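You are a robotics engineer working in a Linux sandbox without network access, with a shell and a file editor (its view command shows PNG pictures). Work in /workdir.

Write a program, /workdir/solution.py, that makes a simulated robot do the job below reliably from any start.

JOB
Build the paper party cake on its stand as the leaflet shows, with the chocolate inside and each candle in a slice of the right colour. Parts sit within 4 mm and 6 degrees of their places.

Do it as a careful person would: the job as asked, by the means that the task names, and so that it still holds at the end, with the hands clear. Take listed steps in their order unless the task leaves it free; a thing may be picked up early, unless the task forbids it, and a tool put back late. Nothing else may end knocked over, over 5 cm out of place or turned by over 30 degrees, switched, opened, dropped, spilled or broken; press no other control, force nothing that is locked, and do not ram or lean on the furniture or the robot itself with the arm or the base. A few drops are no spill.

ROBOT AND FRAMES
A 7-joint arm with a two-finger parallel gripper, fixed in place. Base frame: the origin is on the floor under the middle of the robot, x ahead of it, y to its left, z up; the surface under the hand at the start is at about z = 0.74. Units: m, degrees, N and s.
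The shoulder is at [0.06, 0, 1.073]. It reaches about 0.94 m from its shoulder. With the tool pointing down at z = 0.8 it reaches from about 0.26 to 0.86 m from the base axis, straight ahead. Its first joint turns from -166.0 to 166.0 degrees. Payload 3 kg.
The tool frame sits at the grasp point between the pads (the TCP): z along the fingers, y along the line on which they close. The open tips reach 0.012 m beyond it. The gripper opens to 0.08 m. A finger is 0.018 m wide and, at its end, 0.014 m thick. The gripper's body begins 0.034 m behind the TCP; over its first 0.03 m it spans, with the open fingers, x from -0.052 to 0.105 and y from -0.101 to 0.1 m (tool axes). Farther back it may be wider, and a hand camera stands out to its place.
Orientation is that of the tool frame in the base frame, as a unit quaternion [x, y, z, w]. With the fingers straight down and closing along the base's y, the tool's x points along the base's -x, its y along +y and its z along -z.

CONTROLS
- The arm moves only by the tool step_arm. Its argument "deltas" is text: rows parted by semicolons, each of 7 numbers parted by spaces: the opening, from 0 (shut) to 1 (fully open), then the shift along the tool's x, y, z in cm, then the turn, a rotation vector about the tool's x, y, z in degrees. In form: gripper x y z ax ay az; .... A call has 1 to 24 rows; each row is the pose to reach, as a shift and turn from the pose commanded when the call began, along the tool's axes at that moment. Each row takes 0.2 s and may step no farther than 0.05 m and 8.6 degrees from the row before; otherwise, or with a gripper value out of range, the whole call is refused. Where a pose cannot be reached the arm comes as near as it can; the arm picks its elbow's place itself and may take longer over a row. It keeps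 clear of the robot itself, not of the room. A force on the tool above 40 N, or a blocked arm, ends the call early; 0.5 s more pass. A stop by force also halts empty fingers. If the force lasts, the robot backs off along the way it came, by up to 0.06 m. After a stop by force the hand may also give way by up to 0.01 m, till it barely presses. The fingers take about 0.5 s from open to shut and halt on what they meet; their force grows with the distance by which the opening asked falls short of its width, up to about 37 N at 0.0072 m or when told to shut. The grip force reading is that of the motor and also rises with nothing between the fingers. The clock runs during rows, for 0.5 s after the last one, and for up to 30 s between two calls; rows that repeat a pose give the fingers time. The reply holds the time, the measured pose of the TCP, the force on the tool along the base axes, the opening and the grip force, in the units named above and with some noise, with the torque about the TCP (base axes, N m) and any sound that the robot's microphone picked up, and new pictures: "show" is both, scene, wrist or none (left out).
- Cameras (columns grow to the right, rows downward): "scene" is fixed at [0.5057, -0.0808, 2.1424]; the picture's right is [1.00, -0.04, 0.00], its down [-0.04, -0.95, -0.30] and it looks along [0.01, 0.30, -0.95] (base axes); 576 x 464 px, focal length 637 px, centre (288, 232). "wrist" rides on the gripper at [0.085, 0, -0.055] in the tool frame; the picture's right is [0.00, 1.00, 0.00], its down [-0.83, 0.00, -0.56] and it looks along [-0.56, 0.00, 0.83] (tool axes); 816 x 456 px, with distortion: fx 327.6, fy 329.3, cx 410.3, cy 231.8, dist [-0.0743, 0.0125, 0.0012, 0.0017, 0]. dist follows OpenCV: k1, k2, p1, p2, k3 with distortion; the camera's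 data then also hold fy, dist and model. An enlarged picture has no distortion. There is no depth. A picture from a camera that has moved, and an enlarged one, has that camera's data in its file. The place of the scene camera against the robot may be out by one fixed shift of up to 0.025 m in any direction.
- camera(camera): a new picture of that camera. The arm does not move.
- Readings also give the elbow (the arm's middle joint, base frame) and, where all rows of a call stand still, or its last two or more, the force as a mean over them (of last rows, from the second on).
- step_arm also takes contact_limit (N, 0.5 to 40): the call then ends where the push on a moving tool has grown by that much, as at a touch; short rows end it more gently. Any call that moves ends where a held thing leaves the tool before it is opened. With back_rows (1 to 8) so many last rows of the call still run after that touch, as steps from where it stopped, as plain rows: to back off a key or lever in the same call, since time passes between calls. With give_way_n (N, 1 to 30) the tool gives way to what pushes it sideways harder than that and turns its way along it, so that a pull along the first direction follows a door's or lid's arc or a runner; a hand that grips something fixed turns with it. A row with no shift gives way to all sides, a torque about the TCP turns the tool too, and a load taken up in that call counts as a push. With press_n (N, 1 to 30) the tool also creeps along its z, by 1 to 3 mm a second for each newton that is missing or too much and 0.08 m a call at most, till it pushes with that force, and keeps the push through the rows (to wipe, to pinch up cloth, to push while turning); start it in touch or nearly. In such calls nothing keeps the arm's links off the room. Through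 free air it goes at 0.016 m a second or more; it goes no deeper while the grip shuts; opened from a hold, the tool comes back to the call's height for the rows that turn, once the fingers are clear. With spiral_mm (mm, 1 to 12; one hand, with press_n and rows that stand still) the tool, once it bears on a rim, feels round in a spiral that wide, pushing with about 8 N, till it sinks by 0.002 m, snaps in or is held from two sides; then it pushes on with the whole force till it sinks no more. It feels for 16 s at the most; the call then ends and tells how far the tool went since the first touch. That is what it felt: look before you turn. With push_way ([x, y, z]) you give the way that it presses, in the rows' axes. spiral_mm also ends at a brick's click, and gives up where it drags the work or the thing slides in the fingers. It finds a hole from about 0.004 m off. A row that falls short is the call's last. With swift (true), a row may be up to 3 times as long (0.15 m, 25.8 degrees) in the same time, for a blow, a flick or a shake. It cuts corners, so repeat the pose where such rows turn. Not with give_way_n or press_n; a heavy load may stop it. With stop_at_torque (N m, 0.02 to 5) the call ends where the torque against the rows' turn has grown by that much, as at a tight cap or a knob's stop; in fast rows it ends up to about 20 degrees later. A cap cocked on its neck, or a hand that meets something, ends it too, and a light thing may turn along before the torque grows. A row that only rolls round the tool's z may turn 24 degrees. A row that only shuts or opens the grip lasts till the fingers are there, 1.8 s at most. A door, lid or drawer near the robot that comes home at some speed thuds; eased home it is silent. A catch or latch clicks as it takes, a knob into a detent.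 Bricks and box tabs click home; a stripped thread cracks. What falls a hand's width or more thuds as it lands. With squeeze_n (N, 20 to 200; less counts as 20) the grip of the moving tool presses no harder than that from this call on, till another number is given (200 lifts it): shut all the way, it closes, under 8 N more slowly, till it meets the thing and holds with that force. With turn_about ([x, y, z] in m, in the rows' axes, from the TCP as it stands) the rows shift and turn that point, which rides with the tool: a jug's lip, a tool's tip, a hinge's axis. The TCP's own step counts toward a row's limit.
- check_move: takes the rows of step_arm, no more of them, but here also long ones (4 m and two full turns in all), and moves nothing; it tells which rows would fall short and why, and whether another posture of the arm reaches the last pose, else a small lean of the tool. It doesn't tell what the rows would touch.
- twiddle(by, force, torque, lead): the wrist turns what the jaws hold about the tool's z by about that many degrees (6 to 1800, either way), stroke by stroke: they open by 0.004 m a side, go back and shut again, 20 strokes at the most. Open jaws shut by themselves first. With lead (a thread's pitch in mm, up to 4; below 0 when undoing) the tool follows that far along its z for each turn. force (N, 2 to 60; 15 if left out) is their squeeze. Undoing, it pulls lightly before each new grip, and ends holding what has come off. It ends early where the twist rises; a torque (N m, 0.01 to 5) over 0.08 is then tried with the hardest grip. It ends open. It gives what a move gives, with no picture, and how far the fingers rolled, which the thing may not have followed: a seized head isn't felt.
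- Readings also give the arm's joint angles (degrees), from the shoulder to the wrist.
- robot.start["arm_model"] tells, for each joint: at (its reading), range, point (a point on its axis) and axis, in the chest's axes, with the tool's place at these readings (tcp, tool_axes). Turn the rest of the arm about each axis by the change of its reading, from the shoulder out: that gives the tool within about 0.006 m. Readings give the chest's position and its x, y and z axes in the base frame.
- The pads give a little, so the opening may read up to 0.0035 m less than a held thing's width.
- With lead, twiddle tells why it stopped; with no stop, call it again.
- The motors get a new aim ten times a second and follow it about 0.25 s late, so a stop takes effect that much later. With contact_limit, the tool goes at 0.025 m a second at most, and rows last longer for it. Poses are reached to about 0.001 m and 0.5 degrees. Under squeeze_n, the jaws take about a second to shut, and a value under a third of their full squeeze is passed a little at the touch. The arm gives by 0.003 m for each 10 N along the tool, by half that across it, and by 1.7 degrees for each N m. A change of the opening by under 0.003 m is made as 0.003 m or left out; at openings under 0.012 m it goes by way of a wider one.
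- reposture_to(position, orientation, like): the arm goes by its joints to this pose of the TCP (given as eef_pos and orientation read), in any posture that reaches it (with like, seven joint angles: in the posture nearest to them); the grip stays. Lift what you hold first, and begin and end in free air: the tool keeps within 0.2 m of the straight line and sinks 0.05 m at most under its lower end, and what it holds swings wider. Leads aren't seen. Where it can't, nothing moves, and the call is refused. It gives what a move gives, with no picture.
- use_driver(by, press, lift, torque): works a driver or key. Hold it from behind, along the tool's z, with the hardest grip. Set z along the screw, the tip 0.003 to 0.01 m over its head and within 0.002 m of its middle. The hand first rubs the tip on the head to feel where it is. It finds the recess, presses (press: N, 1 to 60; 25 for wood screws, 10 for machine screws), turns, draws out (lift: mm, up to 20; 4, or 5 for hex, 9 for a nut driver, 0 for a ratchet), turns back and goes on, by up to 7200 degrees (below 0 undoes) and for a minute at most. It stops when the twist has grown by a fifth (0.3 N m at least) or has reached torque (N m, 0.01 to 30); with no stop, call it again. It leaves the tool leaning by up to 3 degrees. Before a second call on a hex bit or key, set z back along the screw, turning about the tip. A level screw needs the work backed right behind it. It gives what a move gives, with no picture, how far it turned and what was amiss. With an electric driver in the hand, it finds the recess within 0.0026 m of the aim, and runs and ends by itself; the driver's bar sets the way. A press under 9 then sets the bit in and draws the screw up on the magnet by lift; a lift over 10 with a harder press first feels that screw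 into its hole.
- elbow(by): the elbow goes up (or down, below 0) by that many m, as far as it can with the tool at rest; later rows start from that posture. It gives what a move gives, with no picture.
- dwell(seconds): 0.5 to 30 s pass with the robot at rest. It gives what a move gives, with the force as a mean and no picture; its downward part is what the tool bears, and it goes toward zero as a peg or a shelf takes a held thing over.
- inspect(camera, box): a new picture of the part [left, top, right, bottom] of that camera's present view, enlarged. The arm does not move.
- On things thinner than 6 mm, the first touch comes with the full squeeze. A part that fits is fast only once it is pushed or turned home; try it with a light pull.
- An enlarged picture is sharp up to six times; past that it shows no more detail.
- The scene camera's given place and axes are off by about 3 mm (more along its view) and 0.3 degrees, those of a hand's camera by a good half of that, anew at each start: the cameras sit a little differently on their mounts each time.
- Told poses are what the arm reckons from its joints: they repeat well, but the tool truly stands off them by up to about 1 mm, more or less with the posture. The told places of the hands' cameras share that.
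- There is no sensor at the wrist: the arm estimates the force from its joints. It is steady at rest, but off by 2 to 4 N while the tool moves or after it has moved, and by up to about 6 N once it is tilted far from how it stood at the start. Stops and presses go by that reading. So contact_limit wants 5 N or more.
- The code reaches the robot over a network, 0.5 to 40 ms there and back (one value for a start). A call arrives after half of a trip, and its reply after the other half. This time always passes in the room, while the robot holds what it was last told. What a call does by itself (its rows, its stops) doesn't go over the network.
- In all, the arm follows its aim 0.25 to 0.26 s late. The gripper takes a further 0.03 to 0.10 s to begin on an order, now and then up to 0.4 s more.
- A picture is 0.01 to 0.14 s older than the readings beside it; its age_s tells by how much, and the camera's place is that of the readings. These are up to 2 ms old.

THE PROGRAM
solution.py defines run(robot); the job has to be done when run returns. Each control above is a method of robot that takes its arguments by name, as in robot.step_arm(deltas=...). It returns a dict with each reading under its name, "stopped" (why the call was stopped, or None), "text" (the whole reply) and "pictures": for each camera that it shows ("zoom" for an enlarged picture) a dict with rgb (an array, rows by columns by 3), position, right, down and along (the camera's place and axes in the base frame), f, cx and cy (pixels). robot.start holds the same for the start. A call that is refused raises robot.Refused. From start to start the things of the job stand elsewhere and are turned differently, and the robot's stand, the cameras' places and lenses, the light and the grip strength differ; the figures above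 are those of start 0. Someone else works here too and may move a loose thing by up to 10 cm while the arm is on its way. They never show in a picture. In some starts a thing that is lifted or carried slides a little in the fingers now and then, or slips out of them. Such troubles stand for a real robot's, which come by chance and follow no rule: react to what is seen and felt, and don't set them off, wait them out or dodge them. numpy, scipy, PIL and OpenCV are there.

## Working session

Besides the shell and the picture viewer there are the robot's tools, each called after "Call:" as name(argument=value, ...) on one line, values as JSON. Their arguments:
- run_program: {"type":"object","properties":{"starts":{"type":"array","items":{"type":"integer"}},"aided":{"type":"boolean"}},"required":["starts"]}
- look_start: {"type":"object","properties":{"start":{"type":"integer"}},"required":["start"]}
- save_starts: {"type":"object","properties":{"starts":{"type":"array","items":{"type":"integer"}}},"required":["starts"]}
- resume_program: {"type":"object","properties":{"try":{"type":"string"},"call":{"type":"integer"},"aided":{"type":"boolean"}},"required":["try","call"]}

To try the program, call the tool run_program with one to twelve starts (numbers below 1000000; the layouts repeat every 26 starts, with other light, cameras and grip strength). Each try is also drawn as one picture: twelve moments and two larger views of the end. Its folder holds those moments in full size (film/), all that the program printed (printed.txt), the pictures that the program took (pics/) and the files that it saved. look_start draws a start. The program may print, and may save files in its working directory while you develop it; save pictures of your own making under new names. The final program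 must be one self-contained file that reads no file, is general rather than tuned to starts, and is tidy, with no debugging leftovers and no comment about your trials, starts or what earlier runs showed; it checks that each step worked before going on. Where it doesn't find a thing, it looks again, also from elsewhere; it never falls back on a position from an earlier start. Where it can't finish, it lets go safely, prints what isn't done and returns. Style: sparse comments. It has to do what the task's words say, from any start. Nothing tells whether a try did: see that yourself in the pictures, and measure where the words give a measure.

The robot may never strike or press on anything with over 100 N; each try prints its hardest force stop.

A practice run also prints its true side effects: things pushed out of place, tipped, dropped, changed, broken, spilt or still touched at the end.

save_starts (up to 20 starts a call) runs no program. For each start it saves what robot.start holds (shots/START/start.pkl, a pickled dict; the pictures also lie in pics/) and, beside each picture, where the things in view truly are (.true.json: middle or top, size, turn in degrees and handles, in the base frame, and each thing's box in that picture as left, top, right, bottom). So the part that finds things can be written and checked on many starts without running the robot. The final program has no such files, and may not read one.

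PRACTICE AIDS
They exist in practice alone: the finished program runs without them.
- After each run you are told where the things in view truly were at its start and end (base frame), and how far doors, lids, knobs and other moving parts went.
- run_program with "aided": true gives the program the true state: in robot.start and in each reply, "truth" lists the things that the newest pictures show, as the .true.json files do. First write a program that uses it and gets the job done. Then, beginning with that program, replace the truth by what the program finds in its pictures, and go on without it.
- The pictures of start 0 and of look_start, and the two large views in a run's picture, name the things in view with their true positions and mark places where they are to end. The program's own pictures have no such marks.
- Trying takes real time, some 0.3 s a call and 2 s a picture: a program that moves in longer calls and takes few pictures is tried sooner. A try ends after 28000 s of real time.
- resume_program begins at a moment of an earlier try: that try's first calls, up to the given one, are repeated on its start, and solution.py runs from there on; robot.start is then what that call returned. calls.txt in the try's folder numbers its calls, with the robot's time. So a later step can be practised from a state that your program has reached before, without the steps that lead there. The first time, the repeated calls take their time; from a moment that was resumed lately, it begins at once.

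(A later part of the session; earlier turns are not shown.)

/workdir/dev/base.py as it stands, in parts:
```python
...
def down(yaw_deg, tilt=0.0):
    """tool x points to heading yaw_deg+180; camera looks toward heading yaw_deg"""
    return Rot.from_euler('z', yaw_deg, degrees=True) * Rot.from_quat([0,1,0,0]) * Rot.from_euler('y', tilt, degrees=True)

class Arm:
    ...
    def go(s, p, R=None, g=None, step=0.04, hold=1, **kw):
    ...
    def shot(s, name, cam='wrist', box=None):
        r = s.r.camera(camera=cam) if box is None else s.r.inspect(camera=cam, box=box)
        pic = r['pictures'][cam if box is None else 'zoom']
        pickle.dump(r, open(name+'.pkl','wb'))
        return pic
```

Call:
run_program(starts=[0], aided=true)

```text
start 0: the program ran to its end; ended at 4 s after 10 calls; force stops 0; side effects: none; picture: runs/003_start0/film.png
truly, at the start (base frame, m): cake slice box middle [0.452, 0.551, 0.768], turned -45.0 degrees; paper candle middle [0.658, 0.339, 0.782], turned -45.0 degrees; cake slice box middle [0.35, 0.352, 0.768], turned -25.0 degrees; paper candle middle [0.689, 0.308, 0.782], turned -45.0 degrees; cake slice box middle [0.186, 0.607, 0.768], turned 160.0 degrees; paper candle middle [0.651, 0.269, 0.782], turned -45.0 degrees; cake slice box middle [0.392, 0.491, 0.768], turned -45.0 degrees; paper candle middle [0.721, 0.276, 0.782], turned -45.0 degrees; cake slice box middle [0.287, 0.538, 0.768], turned -139.0 degrees; paper candle middle [0.619, 0.301, 0.782], turned -45.0 degrees; cake slice box middle [0.362, 0.612, 0.768], turned -79.0 degrees; paper candle middle [0.682, 0.237, 0.782], turned -45.0 degrees; round tier box middle [0.445, 0.238, 0.771], turned 75.0 degrees; foil-wrapped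 chocolate middle [0.862, 0.181, 0.754], turned 7.0 degrees; round tier lid middle [0.563, 0.103, 0.761], turned -33.0 degrees; small top tier middle [0.618, 0.178, 0.761], turned -128.0 degrees
truly, at the end (base frame, m): cake slice box middle [0.452, 0.551, 0.768], turned -45.0 degrees; paper candle middle [0.658, 0.339, 0.782], turned -45.0 degrees; cake slice box middle [0.35, 0.352, 0.768], turned -25.0 degrees; paper candle middle [0.689, 0.308, 0.782], turned -45.0 degrees; cake slice box middle [0.186, 0.607, 0.768], turned 160.0 degrees; paper candle middle [0.651, 0.269, 0.782], turned -45.0 degrees; cake slice box middle [0.392, 0.491, 0.768], turned -45.0 degrees; paper candle middle [0.721, 0.276, 0.782], turned -45.0 degrees; cake slice box middle [0.287, 0.538, 0.768], turned -139.0 degrees; paper candle middle [0.619, 0.301, 0.782], turned -45.0 degrees; cake slice box middle [0.362, 0.612, 0.768], turned -79.0 degrees; paper candle middle [0.682, 0.237, 0.782], turned -45.0 degrees; round tier box middle [0.445, 0.238, 0.771], turned 75.0 degrees; foil-wrapped chocolate middle [0.862, 0.181, 0.754], turned 7.0 degrees; round tier lid middle [0.563, 0.103, 0.761], turned -33.0 degrees; small top tier middle [0.618, 0.178, 0.761], turned -128.0 degrees
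': [0.736, 0.771]}, {'name': 'round tier lid', 'centre': [0.563, 0.103, 0.761], 'size': [0.058, 0.058, 0.024], 'yaw': -33.0, 'tilt': 0, 'foot_top_z': [0.749, 0.773]}, {'name': 'small top tier', 'centre': [0.618, 0.178, 0.761], 'size': [0.036, 0.036, 0.024], 'yaw': -128.0, 'tilt': 0, 'foot_top_z': [0.749, 0.773]}]
2.11 times; it has an f, cx and cy of its own {'position': array([ 0.5057, -0.0808,  2.1424]), 'right': array([ 0.9993, -0.0381,  0.    ]), 'down': array([-0.0363, -0.9517, -0.3048]), 'along': array([ 0.0116,  0.3045, -0.9524]), 'f': 1344.4, 'cx': 4.3, 'cy': 426.0, 'age_s': 0.096, 'rgb': (464, 576, 3)} 0.4358193874359131
clock: 2.4
eef_pos: [0.5593, 0.4698, 0.9993]
orientation: [-0.379, 0.916, 0.048, 0.12]
force: [0.5, -0.9, 0.3]
wrist_torque: [0.03, -0.07, -0.13]
opening: 0.0799
grip_force: 0.1
joint angles: [34.9, 21.1, 9.0, 105.6, -4.7, 38.6, 1.2]
elbow: [0.208, 0.1191, 1.3383]
joints allow a turn about the tool's z of: [130.0, -240.0]
chest position: [0.0, 0.0, 1.073]
chest axes: [[1.0, 0.0, 0.0], [0.0, 1.0, 0.0], [0.0, 0.0, 1.0]]
{'position': array([0.4917, 0.4017, 1.031 ]), 'right': array([-0.7073,  0.7069, -0.0049]), 'down': array([0.4601, 0.4655, 0.756 ]), 'along': array([ 0.5367,  0.5324, -0.6546]), 'f': 689.1, 'cx': 762.8, 'cy': 300.2, 'age_s': 0.038, 'rgb': (453, 816, 3)}
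{'position': array([0.4917, 0.4016, 1.031 ]), 'right': array([-0.7071,  0.7071, -0.0049]), 'down': array([0.4602, 0.4654, 0.756 ]), 'along': array([ 0.5368,  0.5323, -0.6546]), 'f': 698.1, 'cx': 78.0, 'cy': 300.2, 'age_s': 0.035, 'rgb': (453, 816, 3)}
{'position': array([0.4917, 0.4016, 1.031 ]), 'right': array([-0.7071,  0.7071, -0.0048]), 'down': array([0.4602, 0.4653, 0.756 ]), 'along': array([ 0.5369,  0.5323, -0.6545]), 'f': 672.8, 'cx': 759.4, 'cy': -49.6, 'age_s': 0.022, 'rgb': (453, 816, 3)}
{'position': array([0.4918, 0.4016, 1.0311]), 'right': array([-0.707 ,  0.7072, -0.0048]), 'down': array([0.4602, 0.4651, 0.7562]), 'along': array([ 0.537 ,  0.5323, -0.6544]), 'f': 682.0, 'cx': 81.5, 'cy': -50.2, 'age_s': 0.018, 'rgb': (453, 816, 3)}
clock: 3.8
eef_pos: [0.5007, 0.41, 0.9203]
orientation: [-0.382, 0.924, 0.001, 0.002]
force: [-0.7, -1.3, 1.0]
wrist_torque: [0.04, -0.02, 0.18]
opening: 0.0799
grip_force: 0.0
joint angles: [34.2, 20.1, 9.1, 115.5, -4.5, 44.6, 1.1]
elbow: [0.2059, 0.1151, 1.3421]
joints allow a turn about the tool's z of: [130.0, -240.0]
chest position: [-0.0001, -0.0001, 1.073]
chest axes: [[1.0, 0.0, 0.0], [0.0, 1.0, 0.0], [0.0, 0.0, 1.0]]
```

```bash
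cd /workdir; ls -R runs | head -50; cat runs/003_start0/calls.txt
```

```text
runs:
003_start0

runs/003_start0:
a.pkl
b.pkl
calls.txt
film
film.png
pics
printed.txt
s.pkl
solution.py
z0.pkl
z1.pkl
z2.pkl
z3.pkl

runs/003_start0/film:
00_0s.png
01_0s.png
02_0s.png
03_4s.png
04_4s.png
05_4s.png
06_4s.png
07_4s.png
08_4s.png
09_4s.png
10_4s.png
11_4s.png

runs/003_start0/pics:
000_scene.json
000_scene.png
000_wrist.json
000_wrist.png
001_zoom.json
001_zoom.png
003_wrist.json
003_wrist.png
004_zoom.json
004_zoom.png
005_zoom.json
005_zoom.png
006_zoom.json
006_zoom.png
007_zoom.json
007_zoom.png
009_wrist.json
1 0.0 s inspect
2 2.4 s step_arm
3 2.4 s camera
4 2.4 s inspect
5 2.4 s inspect
6 2.4 s inspect
7 2.5 s inspect
8 3.8 s step_arm
9 3.8 s camera
10 3.8 s camera
```

View /workdir/runs/003_start0/film.png

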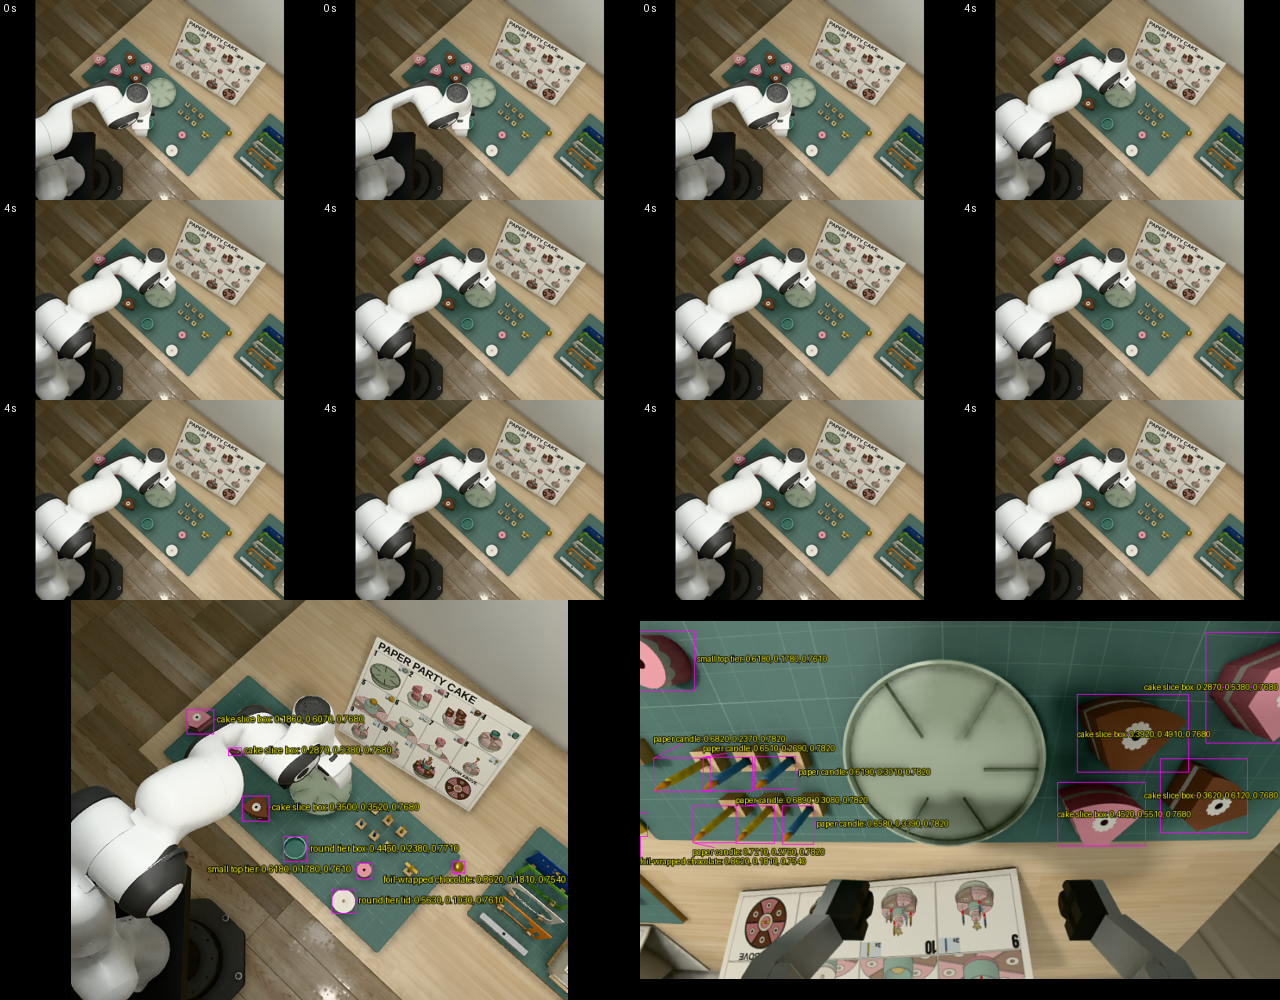

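```bash
cd /workdir/runs/003_start0/pics; python3 -c "
from PIL import Image
a=[Image.open(f'00{i}_zoom.png').rotate(180) for i in (7,6,5,4)]
m=Image.new('RGB',(1632,906))
for i in range(4): m.paste(a[i],((i%2)*816,(i//2)*453))
m.save('/tmp/m0.png')
"
```

```text
(no output)
```

View /tmp/m0.png

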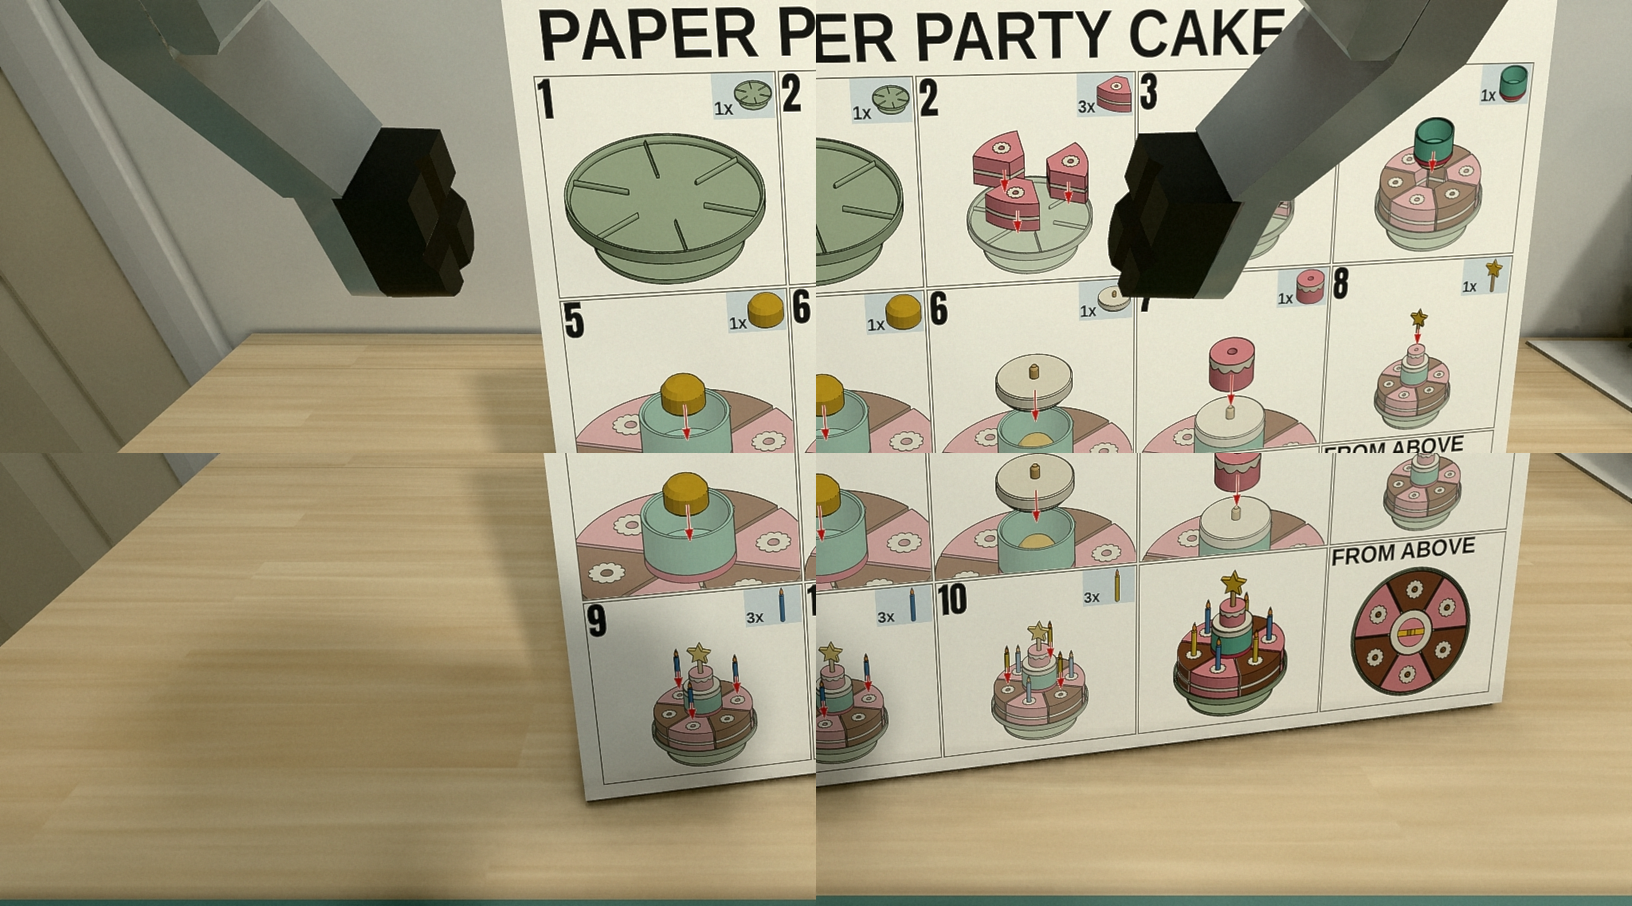

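View /workdir/runs/003_start0/pics/001_zoom.png

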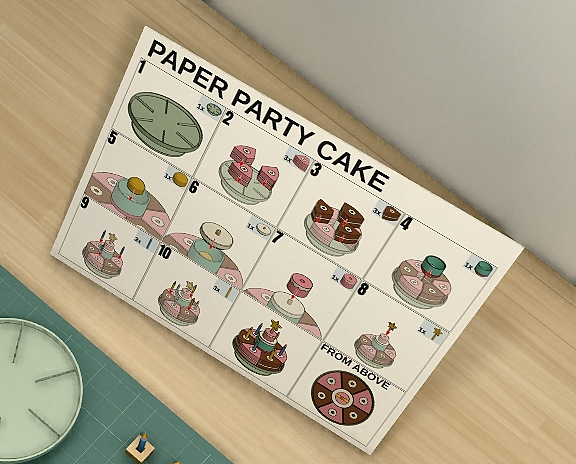

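```bash
cd /workdir; cat >> dev/base.py <<'EOF'

def project(pic, P):
    d = np.array(P,float) - pic['position']
    x = d@pic['right']/(d@pic['along']); y = d@pic['down']/(d@pic['along'])
    if pic.get('dist') is not None:
        k1,k2,p1,p2,k3 = pic['dist']; r2=x*x+y*y; k=1+k1*r2+k2*r2*r2+k3*r2**3
        x,y = x*k+2*p1*x*y+p2*(r2+2*x*x), y*k+p1*(r2+2*y*y)+2*p2*x*y
    return np.stack([pic['f']*x+pic['cx'], pic.get('fy',pic['f'])*y+pic['cy']],-1)

def zoom_at(a, name, P, half):
    w = a.r.start['pictures']['wrist']
    R=a.R
    al=R.apply([-0.5634,0,0.8261]); dn=R.apply([-0.8261,0,-0.5634])
    pic=dict(w, position=a.p+R.apply([0.085,0,-0.055]), right=R.apply([0,1,0]), down=dn, along=al)
    u,v=project(pic,P); h=half*w['f']/((np.array(P)-pic['position'])@al)
    box=[int(max(0,u-h*816/456)),int(max(0,v-h)),int(min(816,u+h*816/456)),int(min(456,v+h))]
    return a.shot(name,box=box)

def look_pose(P, heading, elev, dist):
    """camera looks at P along heading, elev degrees below horizontal"""
    R = down(heading, elev-55.7)
    al = R.apply([-0.5634,0,0.8261])
    return np.array(P)-al*dist-R.apply([0.085,0,-0.055]), R
EOF
cat dev/base.py > solution.py; cat >> solution.py <<'EOF'

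def run(robot):
    a = Arm(robot)
    r=a.go([0.60,0.47,1.02], down(45,-10),g=1.0)
    pic=a.shot('a')
    r=a.go([0.58,0.44,0.93], down(45,-30)); print(r['text'])
    pic=a.shot('a')
    a.go([0.5,0.4,1.05],down(45))
    for name,P,hd,el,d,half in [
        ('box',[0.445,0.238,0.771],-45,30,0.22,0.035),
        ('box2',[0.445,0.238,0.771],-45,80,0.22,0.035),
        ('lid',[0.563,0.103,0.761],-45,30,0.22,0.035),
        ('lid2',[0.563,0.103,0.761],-45,85,0.22,0.035),
        ('top',[0.618,0.178,0.761],-20,30,0.24,0.025),
        ('top2',[0.618,0.178,0.761],-20,88,0.22,0.025),
        ('star',[0.752,0.19,0.79],30,30,0.24,0.05),
        ('cand',[0.651,0.269,0.782],45,30,0.24,0.045),
        ('choc',[0.862,0.181,0.754],10,40,0.26,0.025),
        ('stand',[0.51,0.42,0.77],45,30,0.28,0.07),
        ('stand2',[0.51,0.42,0.77],45,85,0.25,0.1),
        ('slice',[0.35,0.352,0.768],45,30,0.22,0.04),
        ('slice2',[0.35,0.352,0.768],45,85,0.22,0.045),
        ]:
        p,R=look_pose(P,hd,el,d)
        print(name,p)
        a.go([*a.p[:2],1.0])
        a.go([*p[:2],1.0],R)
        r=a.go(p,R,hold=2)
        print(r['stopped'],r['eef_pos'])
        zoom_at(a,name,P,half)
EOF
```

```text
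(no output)
```

Call:
run_program(starts=[0])

```text
start 0: the program ran to its end; ended at 77 s after 57 calls; force stops 0; side effects: none; picture: runs/004_start0/film.png
truly, at the start (base frame, m): cake slice box middle [0.452, 0.551, 0.768], turned -45.0 degrees; paper candle middle [0.658, 0.339, 0.782], turned -45.0 degrees; cake slice box middle [0.35, 0.352, 0.768], turned -25.0 degrees; paper candle middle [0.689, 0.308, 0.782], turned -45.0 degrees; cake slice box middle [0.186, 0.607, 0.768], turned 160.0 degrees; paper candle middle [0.651, 0.269, 0.782], turned -45.0 degrees; cake slice box middle [0.392, 0.491, 0.768], turned -45.0 degrees; paper candle middle [0.721, 0.276, 0.782], turned -45.0 degrees; cake slice box middle [0.287, 0.538, 0.768], turned -139.0 degrees; paper candle middle [0.619, 0.301, 0.782], turned -45.0 degrees; cake slice box middle [0.362, 0.612, 0.768], turned -79.0 degrees; paper candle middle [0.682, 0.237, 0.782], turned -45.0 degrees; round tier box middle [0.445, 0.238, 0.771], turned 75.0 degrees; foil-wrapped chocolate middle [0.862, 0.181, 0.754], turned 7.0 degrees; round tier lid middle [0.563, 0.103, 0.761], turned -33.0 degrees; small top tier middle [0.618, 0.178, 0.761], turned -128.0 degrees
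truly, at the end (base frame, m): cake slice box middle [0.452, 0.551, 0.768], turned -45.0 degrees; cake slice box middle [0.35, 0.352, 0.768], turned -25.0 degrees; cake slice box middle [0.186, 0.607, 0.768], turned 160.0 degrees; paper candle middle [0.651, 0.269, 0.782], turned -45.0 degrees; cake slice box middle [0.392, 0.491, 0.768], turned -45.0 degrees; cake slice box middle [0.287, 0.538, 0.768], turned -139.0 degrees; paper candle middle [0.619, 0.301, 0.782], turned -45.0 degrees; cake slice box middle [0.362, 0.612, 0.768], turned -79.0 degrees; paper candle middle [0.682, 0.237, 0.782], turned -45.0 degrees; round tier box middle [0.445, 0.238, 0.771], turned 75.0 degrees; foil-wrapped chocolate middle [0.862, 0.181, 0.754], turned 7.0 degrees; round tier lid middle [0.563, 0.103, 0.761], turned -33.0 degrees; small top tier middle [0.618, 0.178, 0.761], turned -128.0 degrees; star topper middle [0.732, 0.173, 0.783], turned -45.0 degrees; cake project board middle [0.481, 0.368, 0.751], turned -45.0 degrees; cake stand middle [0.516, 0.403, 0.77], turned -45.0 degrees
clock: 3.8
eef_pos: [0.5796, 0.4403, 0.9303]
orientation: [-0.367, 0.893, 0.099, 0.239]
force: [-0.5, -1.7, 1.8]
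wrist_torque: [-0.04, 0.06, 0.17]
opening: 0.0799
grip_force: 0.0
joint angles: [31.0, 25.0, 9.0, 118.8, -3.4, 6.7, -3.3]
elbow: [0.2309, 0.1181, 1.3251]
joints allow a turn about the tool's z of: [170.0, -250.0]
chest position: [-0.0001, -0.0001, 1.073]
chest axes: [[1.0, 0.0, 0.0], [0.0, 1.0, 0.0], [0.0, 0.0, 1.0]]
box [0.3813194  0.3016806  0.86831415]
None [0.381, 0.3018, 0.868]
box2 [0.45677956 0.22622044 0.90254074]
None [0.4573, 0.2258, 0.9029]
lid [0.4993194  0.1666806  0.85831415]
None [0.4981, 0.1657, 0.859]
lid2 [0.58284139 0.08315861 0.89058827]
None [0.5831, 0.0827, 0.89]
top [0.51709936 0.21472483 0.86831527]
None [0.517, 0.2142, 0.868]
top2 [0.65070471 0.16609646 0.88894213]
None [0.6508, 0.1663, 0.8891]
star [0.65900947 0.13631189 0.89731527]
None [0.6585, 0.1368, 0.8964]
cand [0.57507355 0.19307355 0.88931527]
None [0.5754, 0.1936, 0.8889]
choc [0.76112781 0.16321351 0.89118707]
None [0.7623, 0.1633, 0.8913]
stand [0.40958184 0.31958184 0.89731752]
None [0.41, 0.3198, 0.8982]
stand2 [0.52799488 0.43799488 0.92947231]
None [0.5282, 0.4388, 0.9296]
slice [0.2863194  0.2883194  0.86531415]
None [0.2862, 0.2881, 0.8657]
slice2 [0.36984139 0.37184139 0.89758827]
None [0.3709, 0.371, 0.8977]
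```

```bash
cd /workdir; cat > dev/mont.py <<'EOF'
import sys,pickle,numpy as np
from PIL import Image, ImageDraw
def load(f):
    if f.endswith('.pkl'):
        r=pickle.load(open(f,'rb')); p=list(r['pictures'].values())[0]; return Image.fromarray(p['rgb'])
    return Image.open(f).convert('RGB')
if __name__=='__main__':
    out,cols,scale,rot=sys.argv[1],int(sys.argv[2]),float(sys.argv[3]),int(sys.argv[4]); fs=sys.argv[5:]
    ims=[load(f).rotate(rot) for f in fs]
    ims=[i.resize((int(i.width*scale),int(i.height*scale)),Image.LANCZOS) for i in ims]
    W=max(i.width for i in ims);H=max(i.height for i in ims)
    m=Image.new('RGB',(W*cols,H*((len(ims)+cols-1)//cols)))
    for k,i in enumerate(ims):
        ImageDraw.Draw(i).text((3,3),fs[k][-28:],fill=(255,255,0)); m.paste(i,((k%cols)*W,(k//cols)*H))
    m.save(out)
EOF
cd runs/004_start0; python3 ../../dev/mont.py /tmp/m0.png 2 1 180 box.pkl box2.pkl lid.pkl lid2.pkl top.pkl top2.pkl;  python3 ../../dev/mont.py /tmp/m1.png 2 1 180 star.pkl cand.pkl choc.pkl a.pkl stand.pkl stand2.pkl slice.pkl slice2.pkl
```

```text
(no output)
```

View /tmp/m0.png

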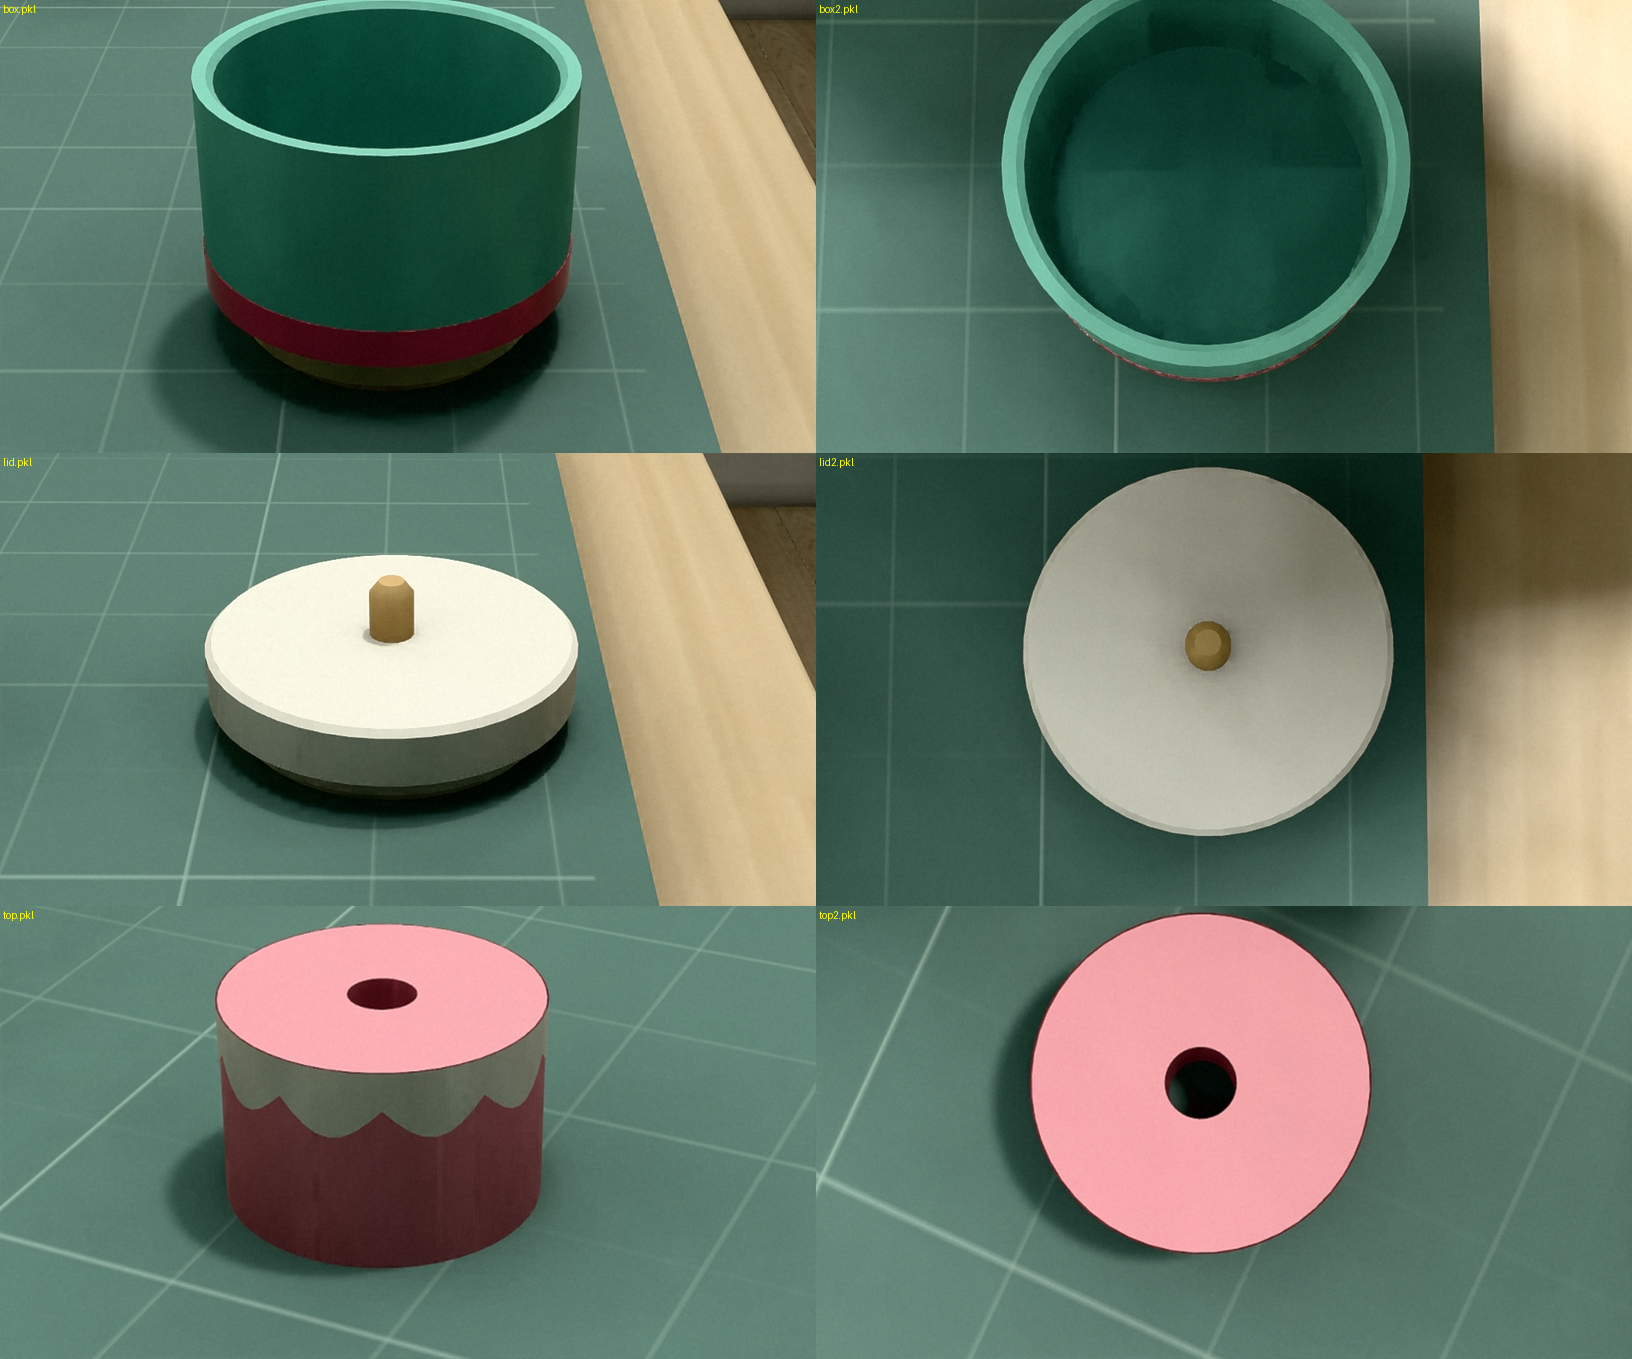

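View /tmp/m1.png

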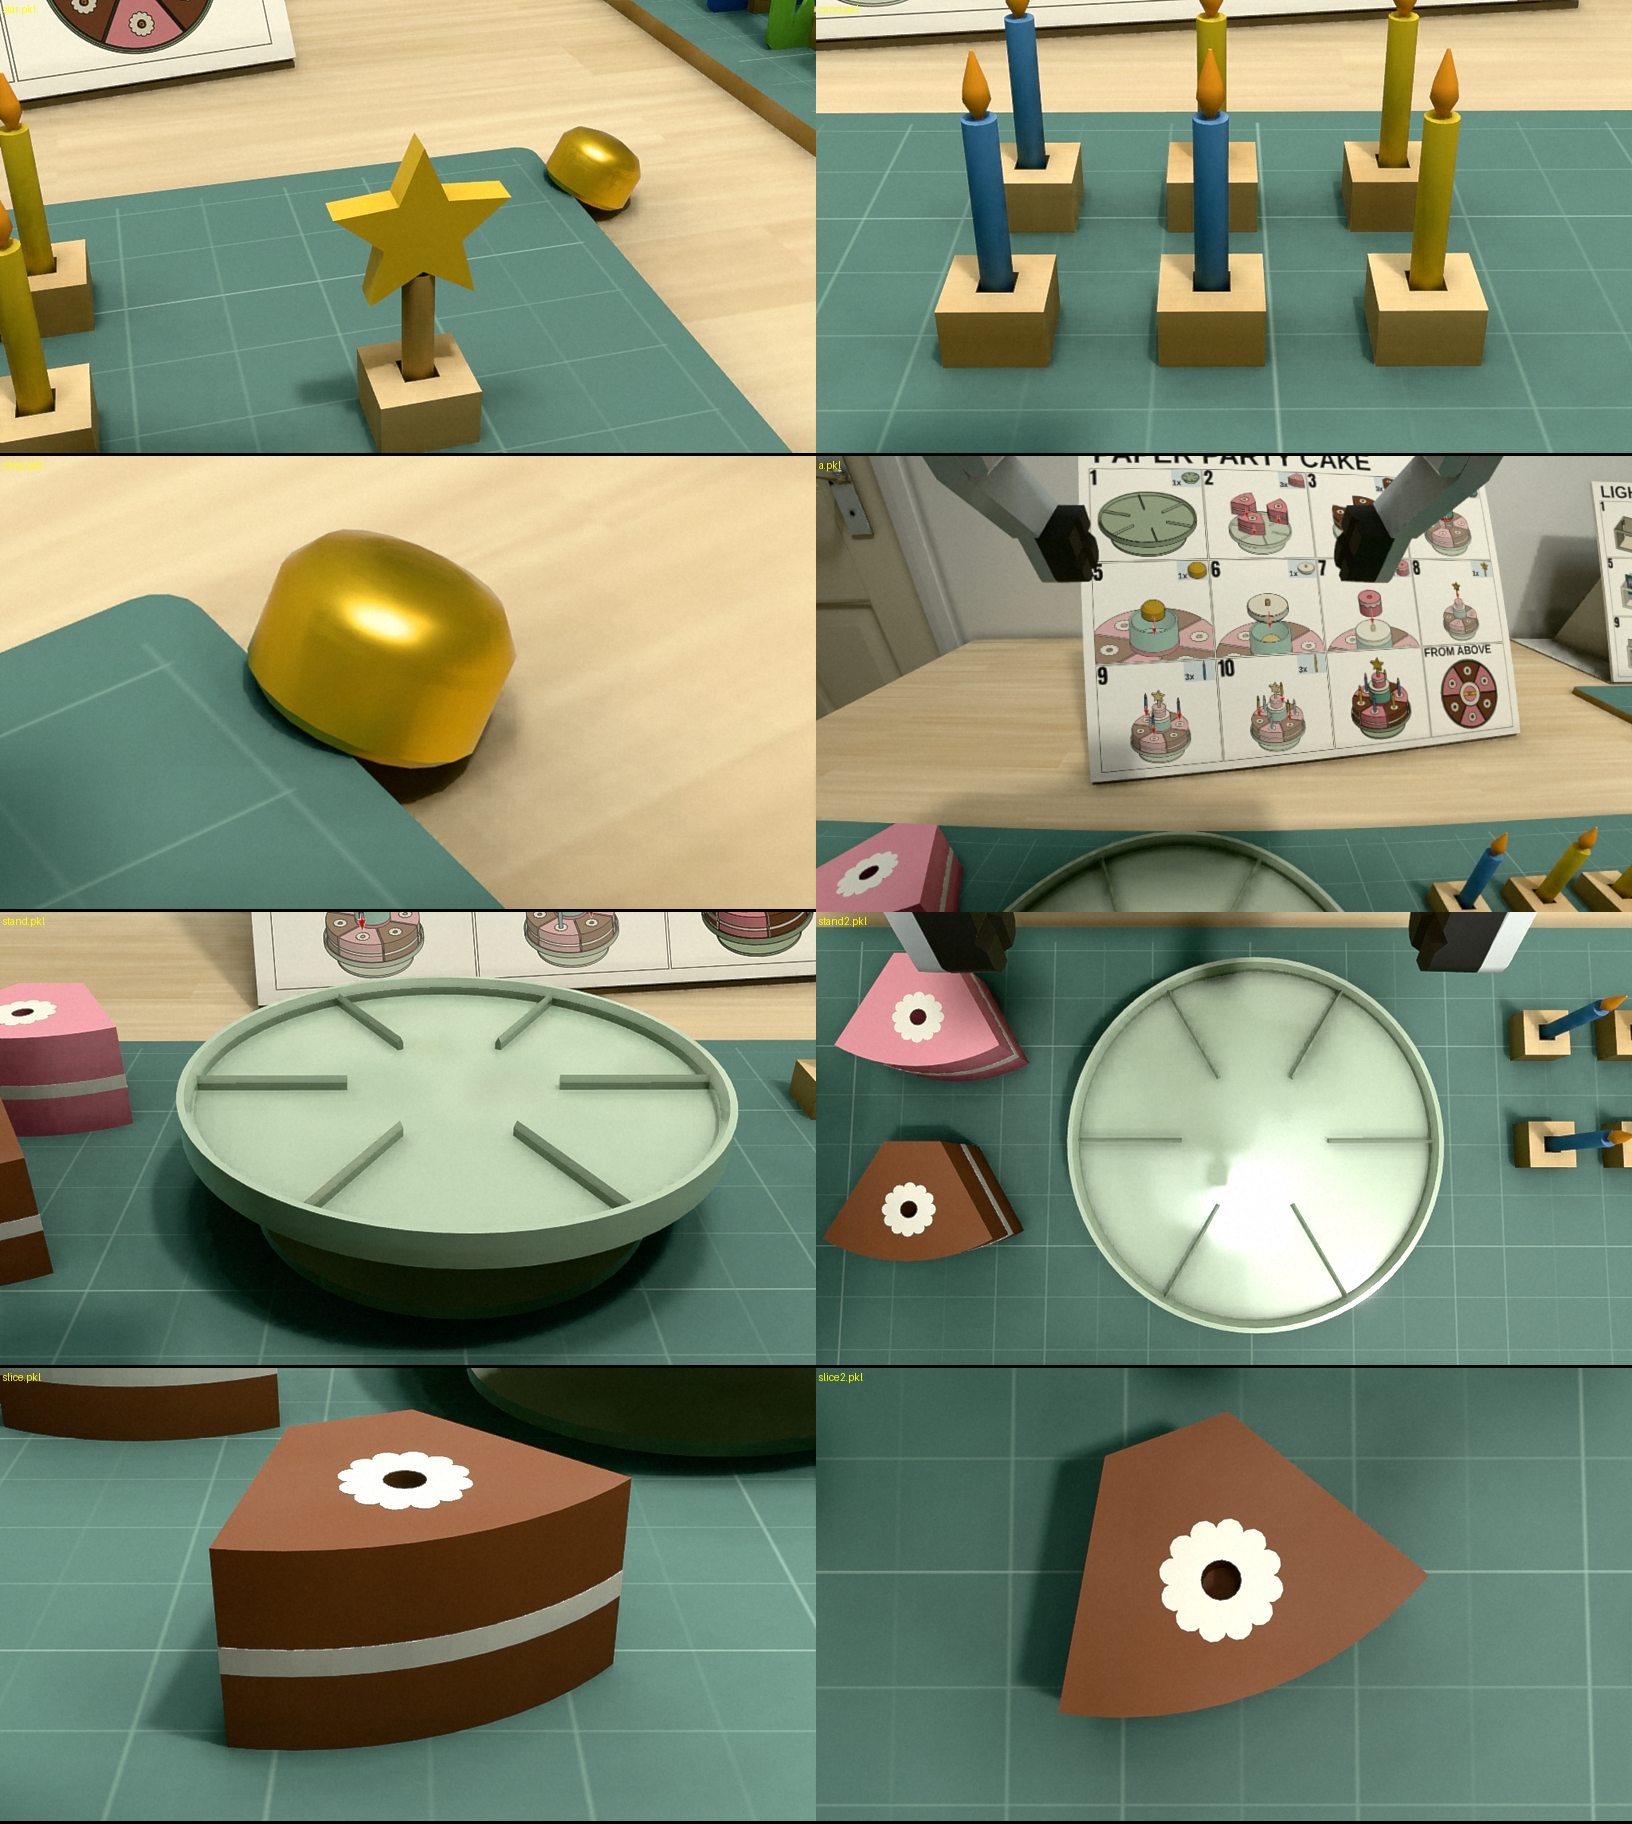

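```bash
cd /workdir; python3 -c "
import json,pickle,numpy as np
for i in range(26):
    t=json.load(open(f'shots/{i}/pics/000_scene.true.json'))['things']
    t2=json.load(open(f'shots/{i}/pics/000_wrist.true.json'))['things']
    names=set(x['name'] for x in t+t2)
    print(i,[ (x['name'][-12:],x['centre'],x['tilt'],x['foot_top_z']) for x in t if x['tilt']!=0 or x['foot_top_z'][0]!=0.749], names-{'cake slice box','paper candle','round tier box','foil-wrapped chocolate','round tier lid','small top tier'})
    L=[x for x in t if x['name']!='paper candle']
    pr=sorted((round(float(np.hypot(a['centre'][0]-b['centre'][0],a['centre'][1]-b['centre'][1])),3),a['name'][-8:],b['name'][-8:]) for k,a in enumerate(L) for b in t if b is not a and (b not in L[:k]))
    print('     ',pr[:3])
"
```

```text
0 [('ed chocolate', [0.862, 0.181, 0.754], 27, [0.736, 0.771])] set()
      [(0.085, 'lice box', 'lice box'), (0.087, 'top tier', 'r candle'), (0.093, 'tier lid', 'top tier')]
1 [('ke slice box', [0.484, 0.67, 0.759], 0, [0.74, 0.778])] set()
      [(0.037, 'hocolate', 'r candle'), (0.066, 'hocolate', 'r candle'), (0.078, 'lice box', 'tier box')]
2 [('ke slice box', [0.011, 0.718, 0.759], 0, [0.74, 0.778]), ('und tier lid', [0.681, 0.454, 0.758], 16, [0.736, 0.78])] set()
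      [(0.085, 'lice box', 'lice box'), (0.09, 'lice box', 'lice box'), (0.1, 'hocolate', 'r candle')]
3 [('ke slice box', [0.216, 0.739, 0.766], 15, [0.737, 0.795]), ('und tier box', [0.673, 0.43, 0.767], 18, [0.736, 0.799])] set()
      [(0.075, 'tier box', 'r candle'), (0.079, 'hocolate', 'r candle'), (0.08, 'top tier', 'r candle')]
4 [('ke slice box', [0.301, 0.82, 0.767], 17, [0.736, 0.797]), ('all top tier', [0.82, 0.161, 0.752], 0, [0.74, 0.764])] set()
      [(0.08, 'hocolate', 'r candle'), (0.098, 'hocolate', 'r candle'), (0.099, 'lice box', 'lice box')]
5 [('ke slice box', [0.472, 0.763, 0.767], 15, [0.737, 0.796]), ('und tier lid', [0.805, 0.191, 0.758], 15, [0.736, 0.78])] set()
      [(0.046, 'hocolate', 'r candle'), (0.063, 'hocolate', 'r candle'), (0.067, 'top tier', 'r candle')]
6 [('ke slice box', [0.491, 0.58, 0.759], 0, [0.74, 0.778])] set()
      [(0.063, 'tier box', 'r candle'), (0.071, 'tier box', 'r candle'), (0.084, 'tier box', 'r candle')]
7 [('ke slice box', [0.524, 0.589, 0.759], 0, [0.74, 0.778])] set()
      [(0.086, 'hocolate', 'r candle'), (0.086, 'lice box', 'lice box'), (0.102, 'lice box', 'lice box')]
8 [('ke slice box', [0.286, 0.729, 0.768], 13, [0.739, 0.796])] set()
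      [(0.056, 'hocolate', 'top tier'), (0.063, 'top tier', 'r candle'), (0.085, 'lice box', 'lice box')]
9 [('ke slice box', [0.479, 0.63, 0.764], 13, [0.739, 0.789])] set()
      [(0.064, 'hocolate', 'top tier'), (0.079, 'hocolate', 'r candle'), (0.085, 'tier lid', 'r candle')]
10 [('und tier box', [0.742, 0.291, 0.767], 17, [0.736, 0.799]), ('all top tier', [0.77, -0.088, 0.752], 0, [0.74, 0.764])] set()
      [(0.076, 'tier box', 'r candle'), (0.091, 'tier box', 'r candle'), (0.093, 'lice box', 'lice box')]
11 [('ke slice box', [0.535, 0.637, 0.766], 11, [0.74, 0.791])] set()
      [(0.056, 'hocolate', 'top tier'), (0.08, 'hocolate', 'r candle'), (0.098, 'hocolate', 'r candle')]
12 [('ke slice box', [0.377, 0.72, 0.766], 15, [0.736, 0.795])] set()
      [(0.046, 'hocolate', 'r candle'), (0.057, 'tier box', 'r candle'), (0.064, 'hocolate', 'r candle')]
13 [] set()
      [(0.032, 'hocolate', 'r candle'), (0.058, 'hocolate', 'r candle'), (0.069, 'lice box', 'lice box')]
14 [] set()
      [(0.047, 'hocolate', 'r candle'), (0.051, 'tier lid', 'r candle'), (0.062, 'tier lid', 'r candle')]
15 [('ke slice box', [0.578, 0.609, 0.764], 11, [0.74, 0.787])] set()
      [(0.038, 'hocolate', 'r candle'), (0.057, 'hocolate', 'r candle'), (0.082, 'hocolate', 'r candle')]
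16 [] set()
      [(0.08, 'hocolate', 'r candle'), (0.09, 'lice box', 'lice box'), (0.098, 'hocolate', 'r candle')]
17 [('ke slice box', [0.506, 0.623, 0.763], 10, [0.737, 0.789])] set()
      [(0.055, 'top tier', 'r candle'), (0.077, 'top tier', 'r candle'), (0.081, 'hocolate', 'r candle')]
18 [] set()
      [(0.064, 'top tier', 'r candle'), (0.085, 'lice box', 'lice box'), (0.085, 'lice box', 'lice box')]
19 [('ke slice box', [0.48, 0.775, 0.764], 11, [0.738, 0.79]), ('all top tier', [0.893, 0.16, 0.752], 0, [0.74, 0.764])] set()
      [(0.085, 'lice box', 'lice box'), (0.099, 'hocolate', 'r candle'), (0.102, 'tier box', 'tier lid')]
20 [] set()
      [(0.107, 'lice box', 'lice box'), (0.11, 'lice box', 'lice box'), (0.12, 'tier box', 'r candle')]
21 [('ke slice box', [0.486, 0.785, 0.763], 10, [0.736, 0.789]), ('all top tier', [0.905, 0.226, 0.758], 23, [0.739, 0.777])] set()
      [(0.08, 'hocolate', 'r candle'), (0.085, 'hocolate', 'top tier'), (0.093, 'lice box', 'lice box')]
22 [('ke slice box', [0.636, 0.55, 0.764], 11, [0.739, 0.788]), ('und tier box', [0.805, 0.364, 0.768], 21, [0.733, 0.803])] set()
      [(0.062, 'tier lid', 'r candle'), (0.069, 'tier lid', 'r candle'), (0.072, 'tier box', 'r candle')]
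23 [('ke slice box', [0.506, 0.641, 0.759], 0, [0.74, 0.778])] set()
      [(0.051, 'top tier', 'r candle'), (0.071, 'top tier', 'r candle'), (0.105, 'lice box', 'lice box')]
24 [] set()
      [(0.1, 'tier lid', 'top tier'), (0.123, 'lice box', 'lice box'), (0.124, 'lice box', 'lice box')]
25 [] set()
      [(0.051, 'tier lid', 'r candle'), (0.052, 'hocolate', 'r candle'), (0.064, 'tier lid', 'r candle')]
```

Call:
look_start(start=9)

```text
clock: 0.0
eef_pos: [0.3899, 0.4019, 1.0198]
orientation: [0.001, 1.0, 0.0, 0.0]
force: [0.0, 0.0, 0.0]
wrist_torque: [0.0, 0.0, 0.0]
opening: 0.08
grip_force: 0.0
joint angles: [50.2, -1.4, 0.4, 128.2, 0.0, 53.2, 50.7]
elbow: [0.108, 0.058, 1.3909]
chest position: [-0.0, 0.0001, 1.073]
chest axes: [[1.0, 0.0, 0.0], [0.0, 1.0, 0.0], [0.0, 0.0, 1.0]]
pictures: runs/005_start9/pics/000_scene.png, runs/005_start9/pics/000_wrist.png
```

View /workdir/runs/005_start9/pics/000_scene.png

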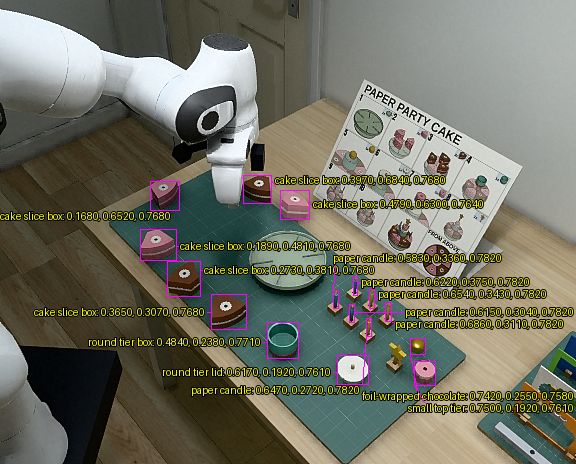

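```bash
cd /workdir; cat dev/base.py > solution.py; cat >> solution.py <<'EOF'

def run(robot):
    a = Arm(robot)
    sc=robot.start['pictures']['scene']
    P=np.array([0.55,0.0,1.05])
    v=P-sc['position']; hd=np.degrees(np.arctan2(v[1],v[0])); el=np.degrees(np.arctan2(-v[2],np.hypot(v[0],v[1])))
    print(hd,el)
    ax=np.array([-np.sin(np.radians(hd)),np.cos(np.radians(hd)),0])
    T=Rot.from_rotvec(ax*np.radians(el))
    for name,R,g in [('h0',T*down(hd-90),1.0),('h1',T*down(hd),1.0),('h2',T*down(hd),0.1),('h3',T*down(hd-180),1.0),('h4',T*down(hd-135),1.0)]:
        r=a.go(P,R,g=g,hold=4); print(name,r['text'])
        c=a.p+a.R.apply([0,0,-0.07])
        u,w=project(sc,c); h=0.13*sc['f']/((c-sc['position'])@sc['along'])
        a.shot(name,'scene',[int(u-h*1.24),int(w-h),int(u+h*1.24),int(w+h)])
        c=a.p+a.R.apply([0,0,-0.02])
        u,w=project(sc,c); h=0.055*sc['f']/((c-sc['position'])@sc['along'])
        a.shot(name+'f','scene',[int(u-h*1.24),int(w-h),int(u+h*1.24),int(w+h)])
    a.go([0.55,0.2,1.05],down(45),g=1.0)
    a.go([0.65,0.39,0.95], down(45,-30),hold=2)
    w=a.shot('leaf')
    k=0
    for y in range(0,456,114):
        for x in range(204,816-100,204):
            a.shot('l%d'%k,box=[x,y,x+204,y+114]); k+=1
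EOF
```

```text
(no output)
```

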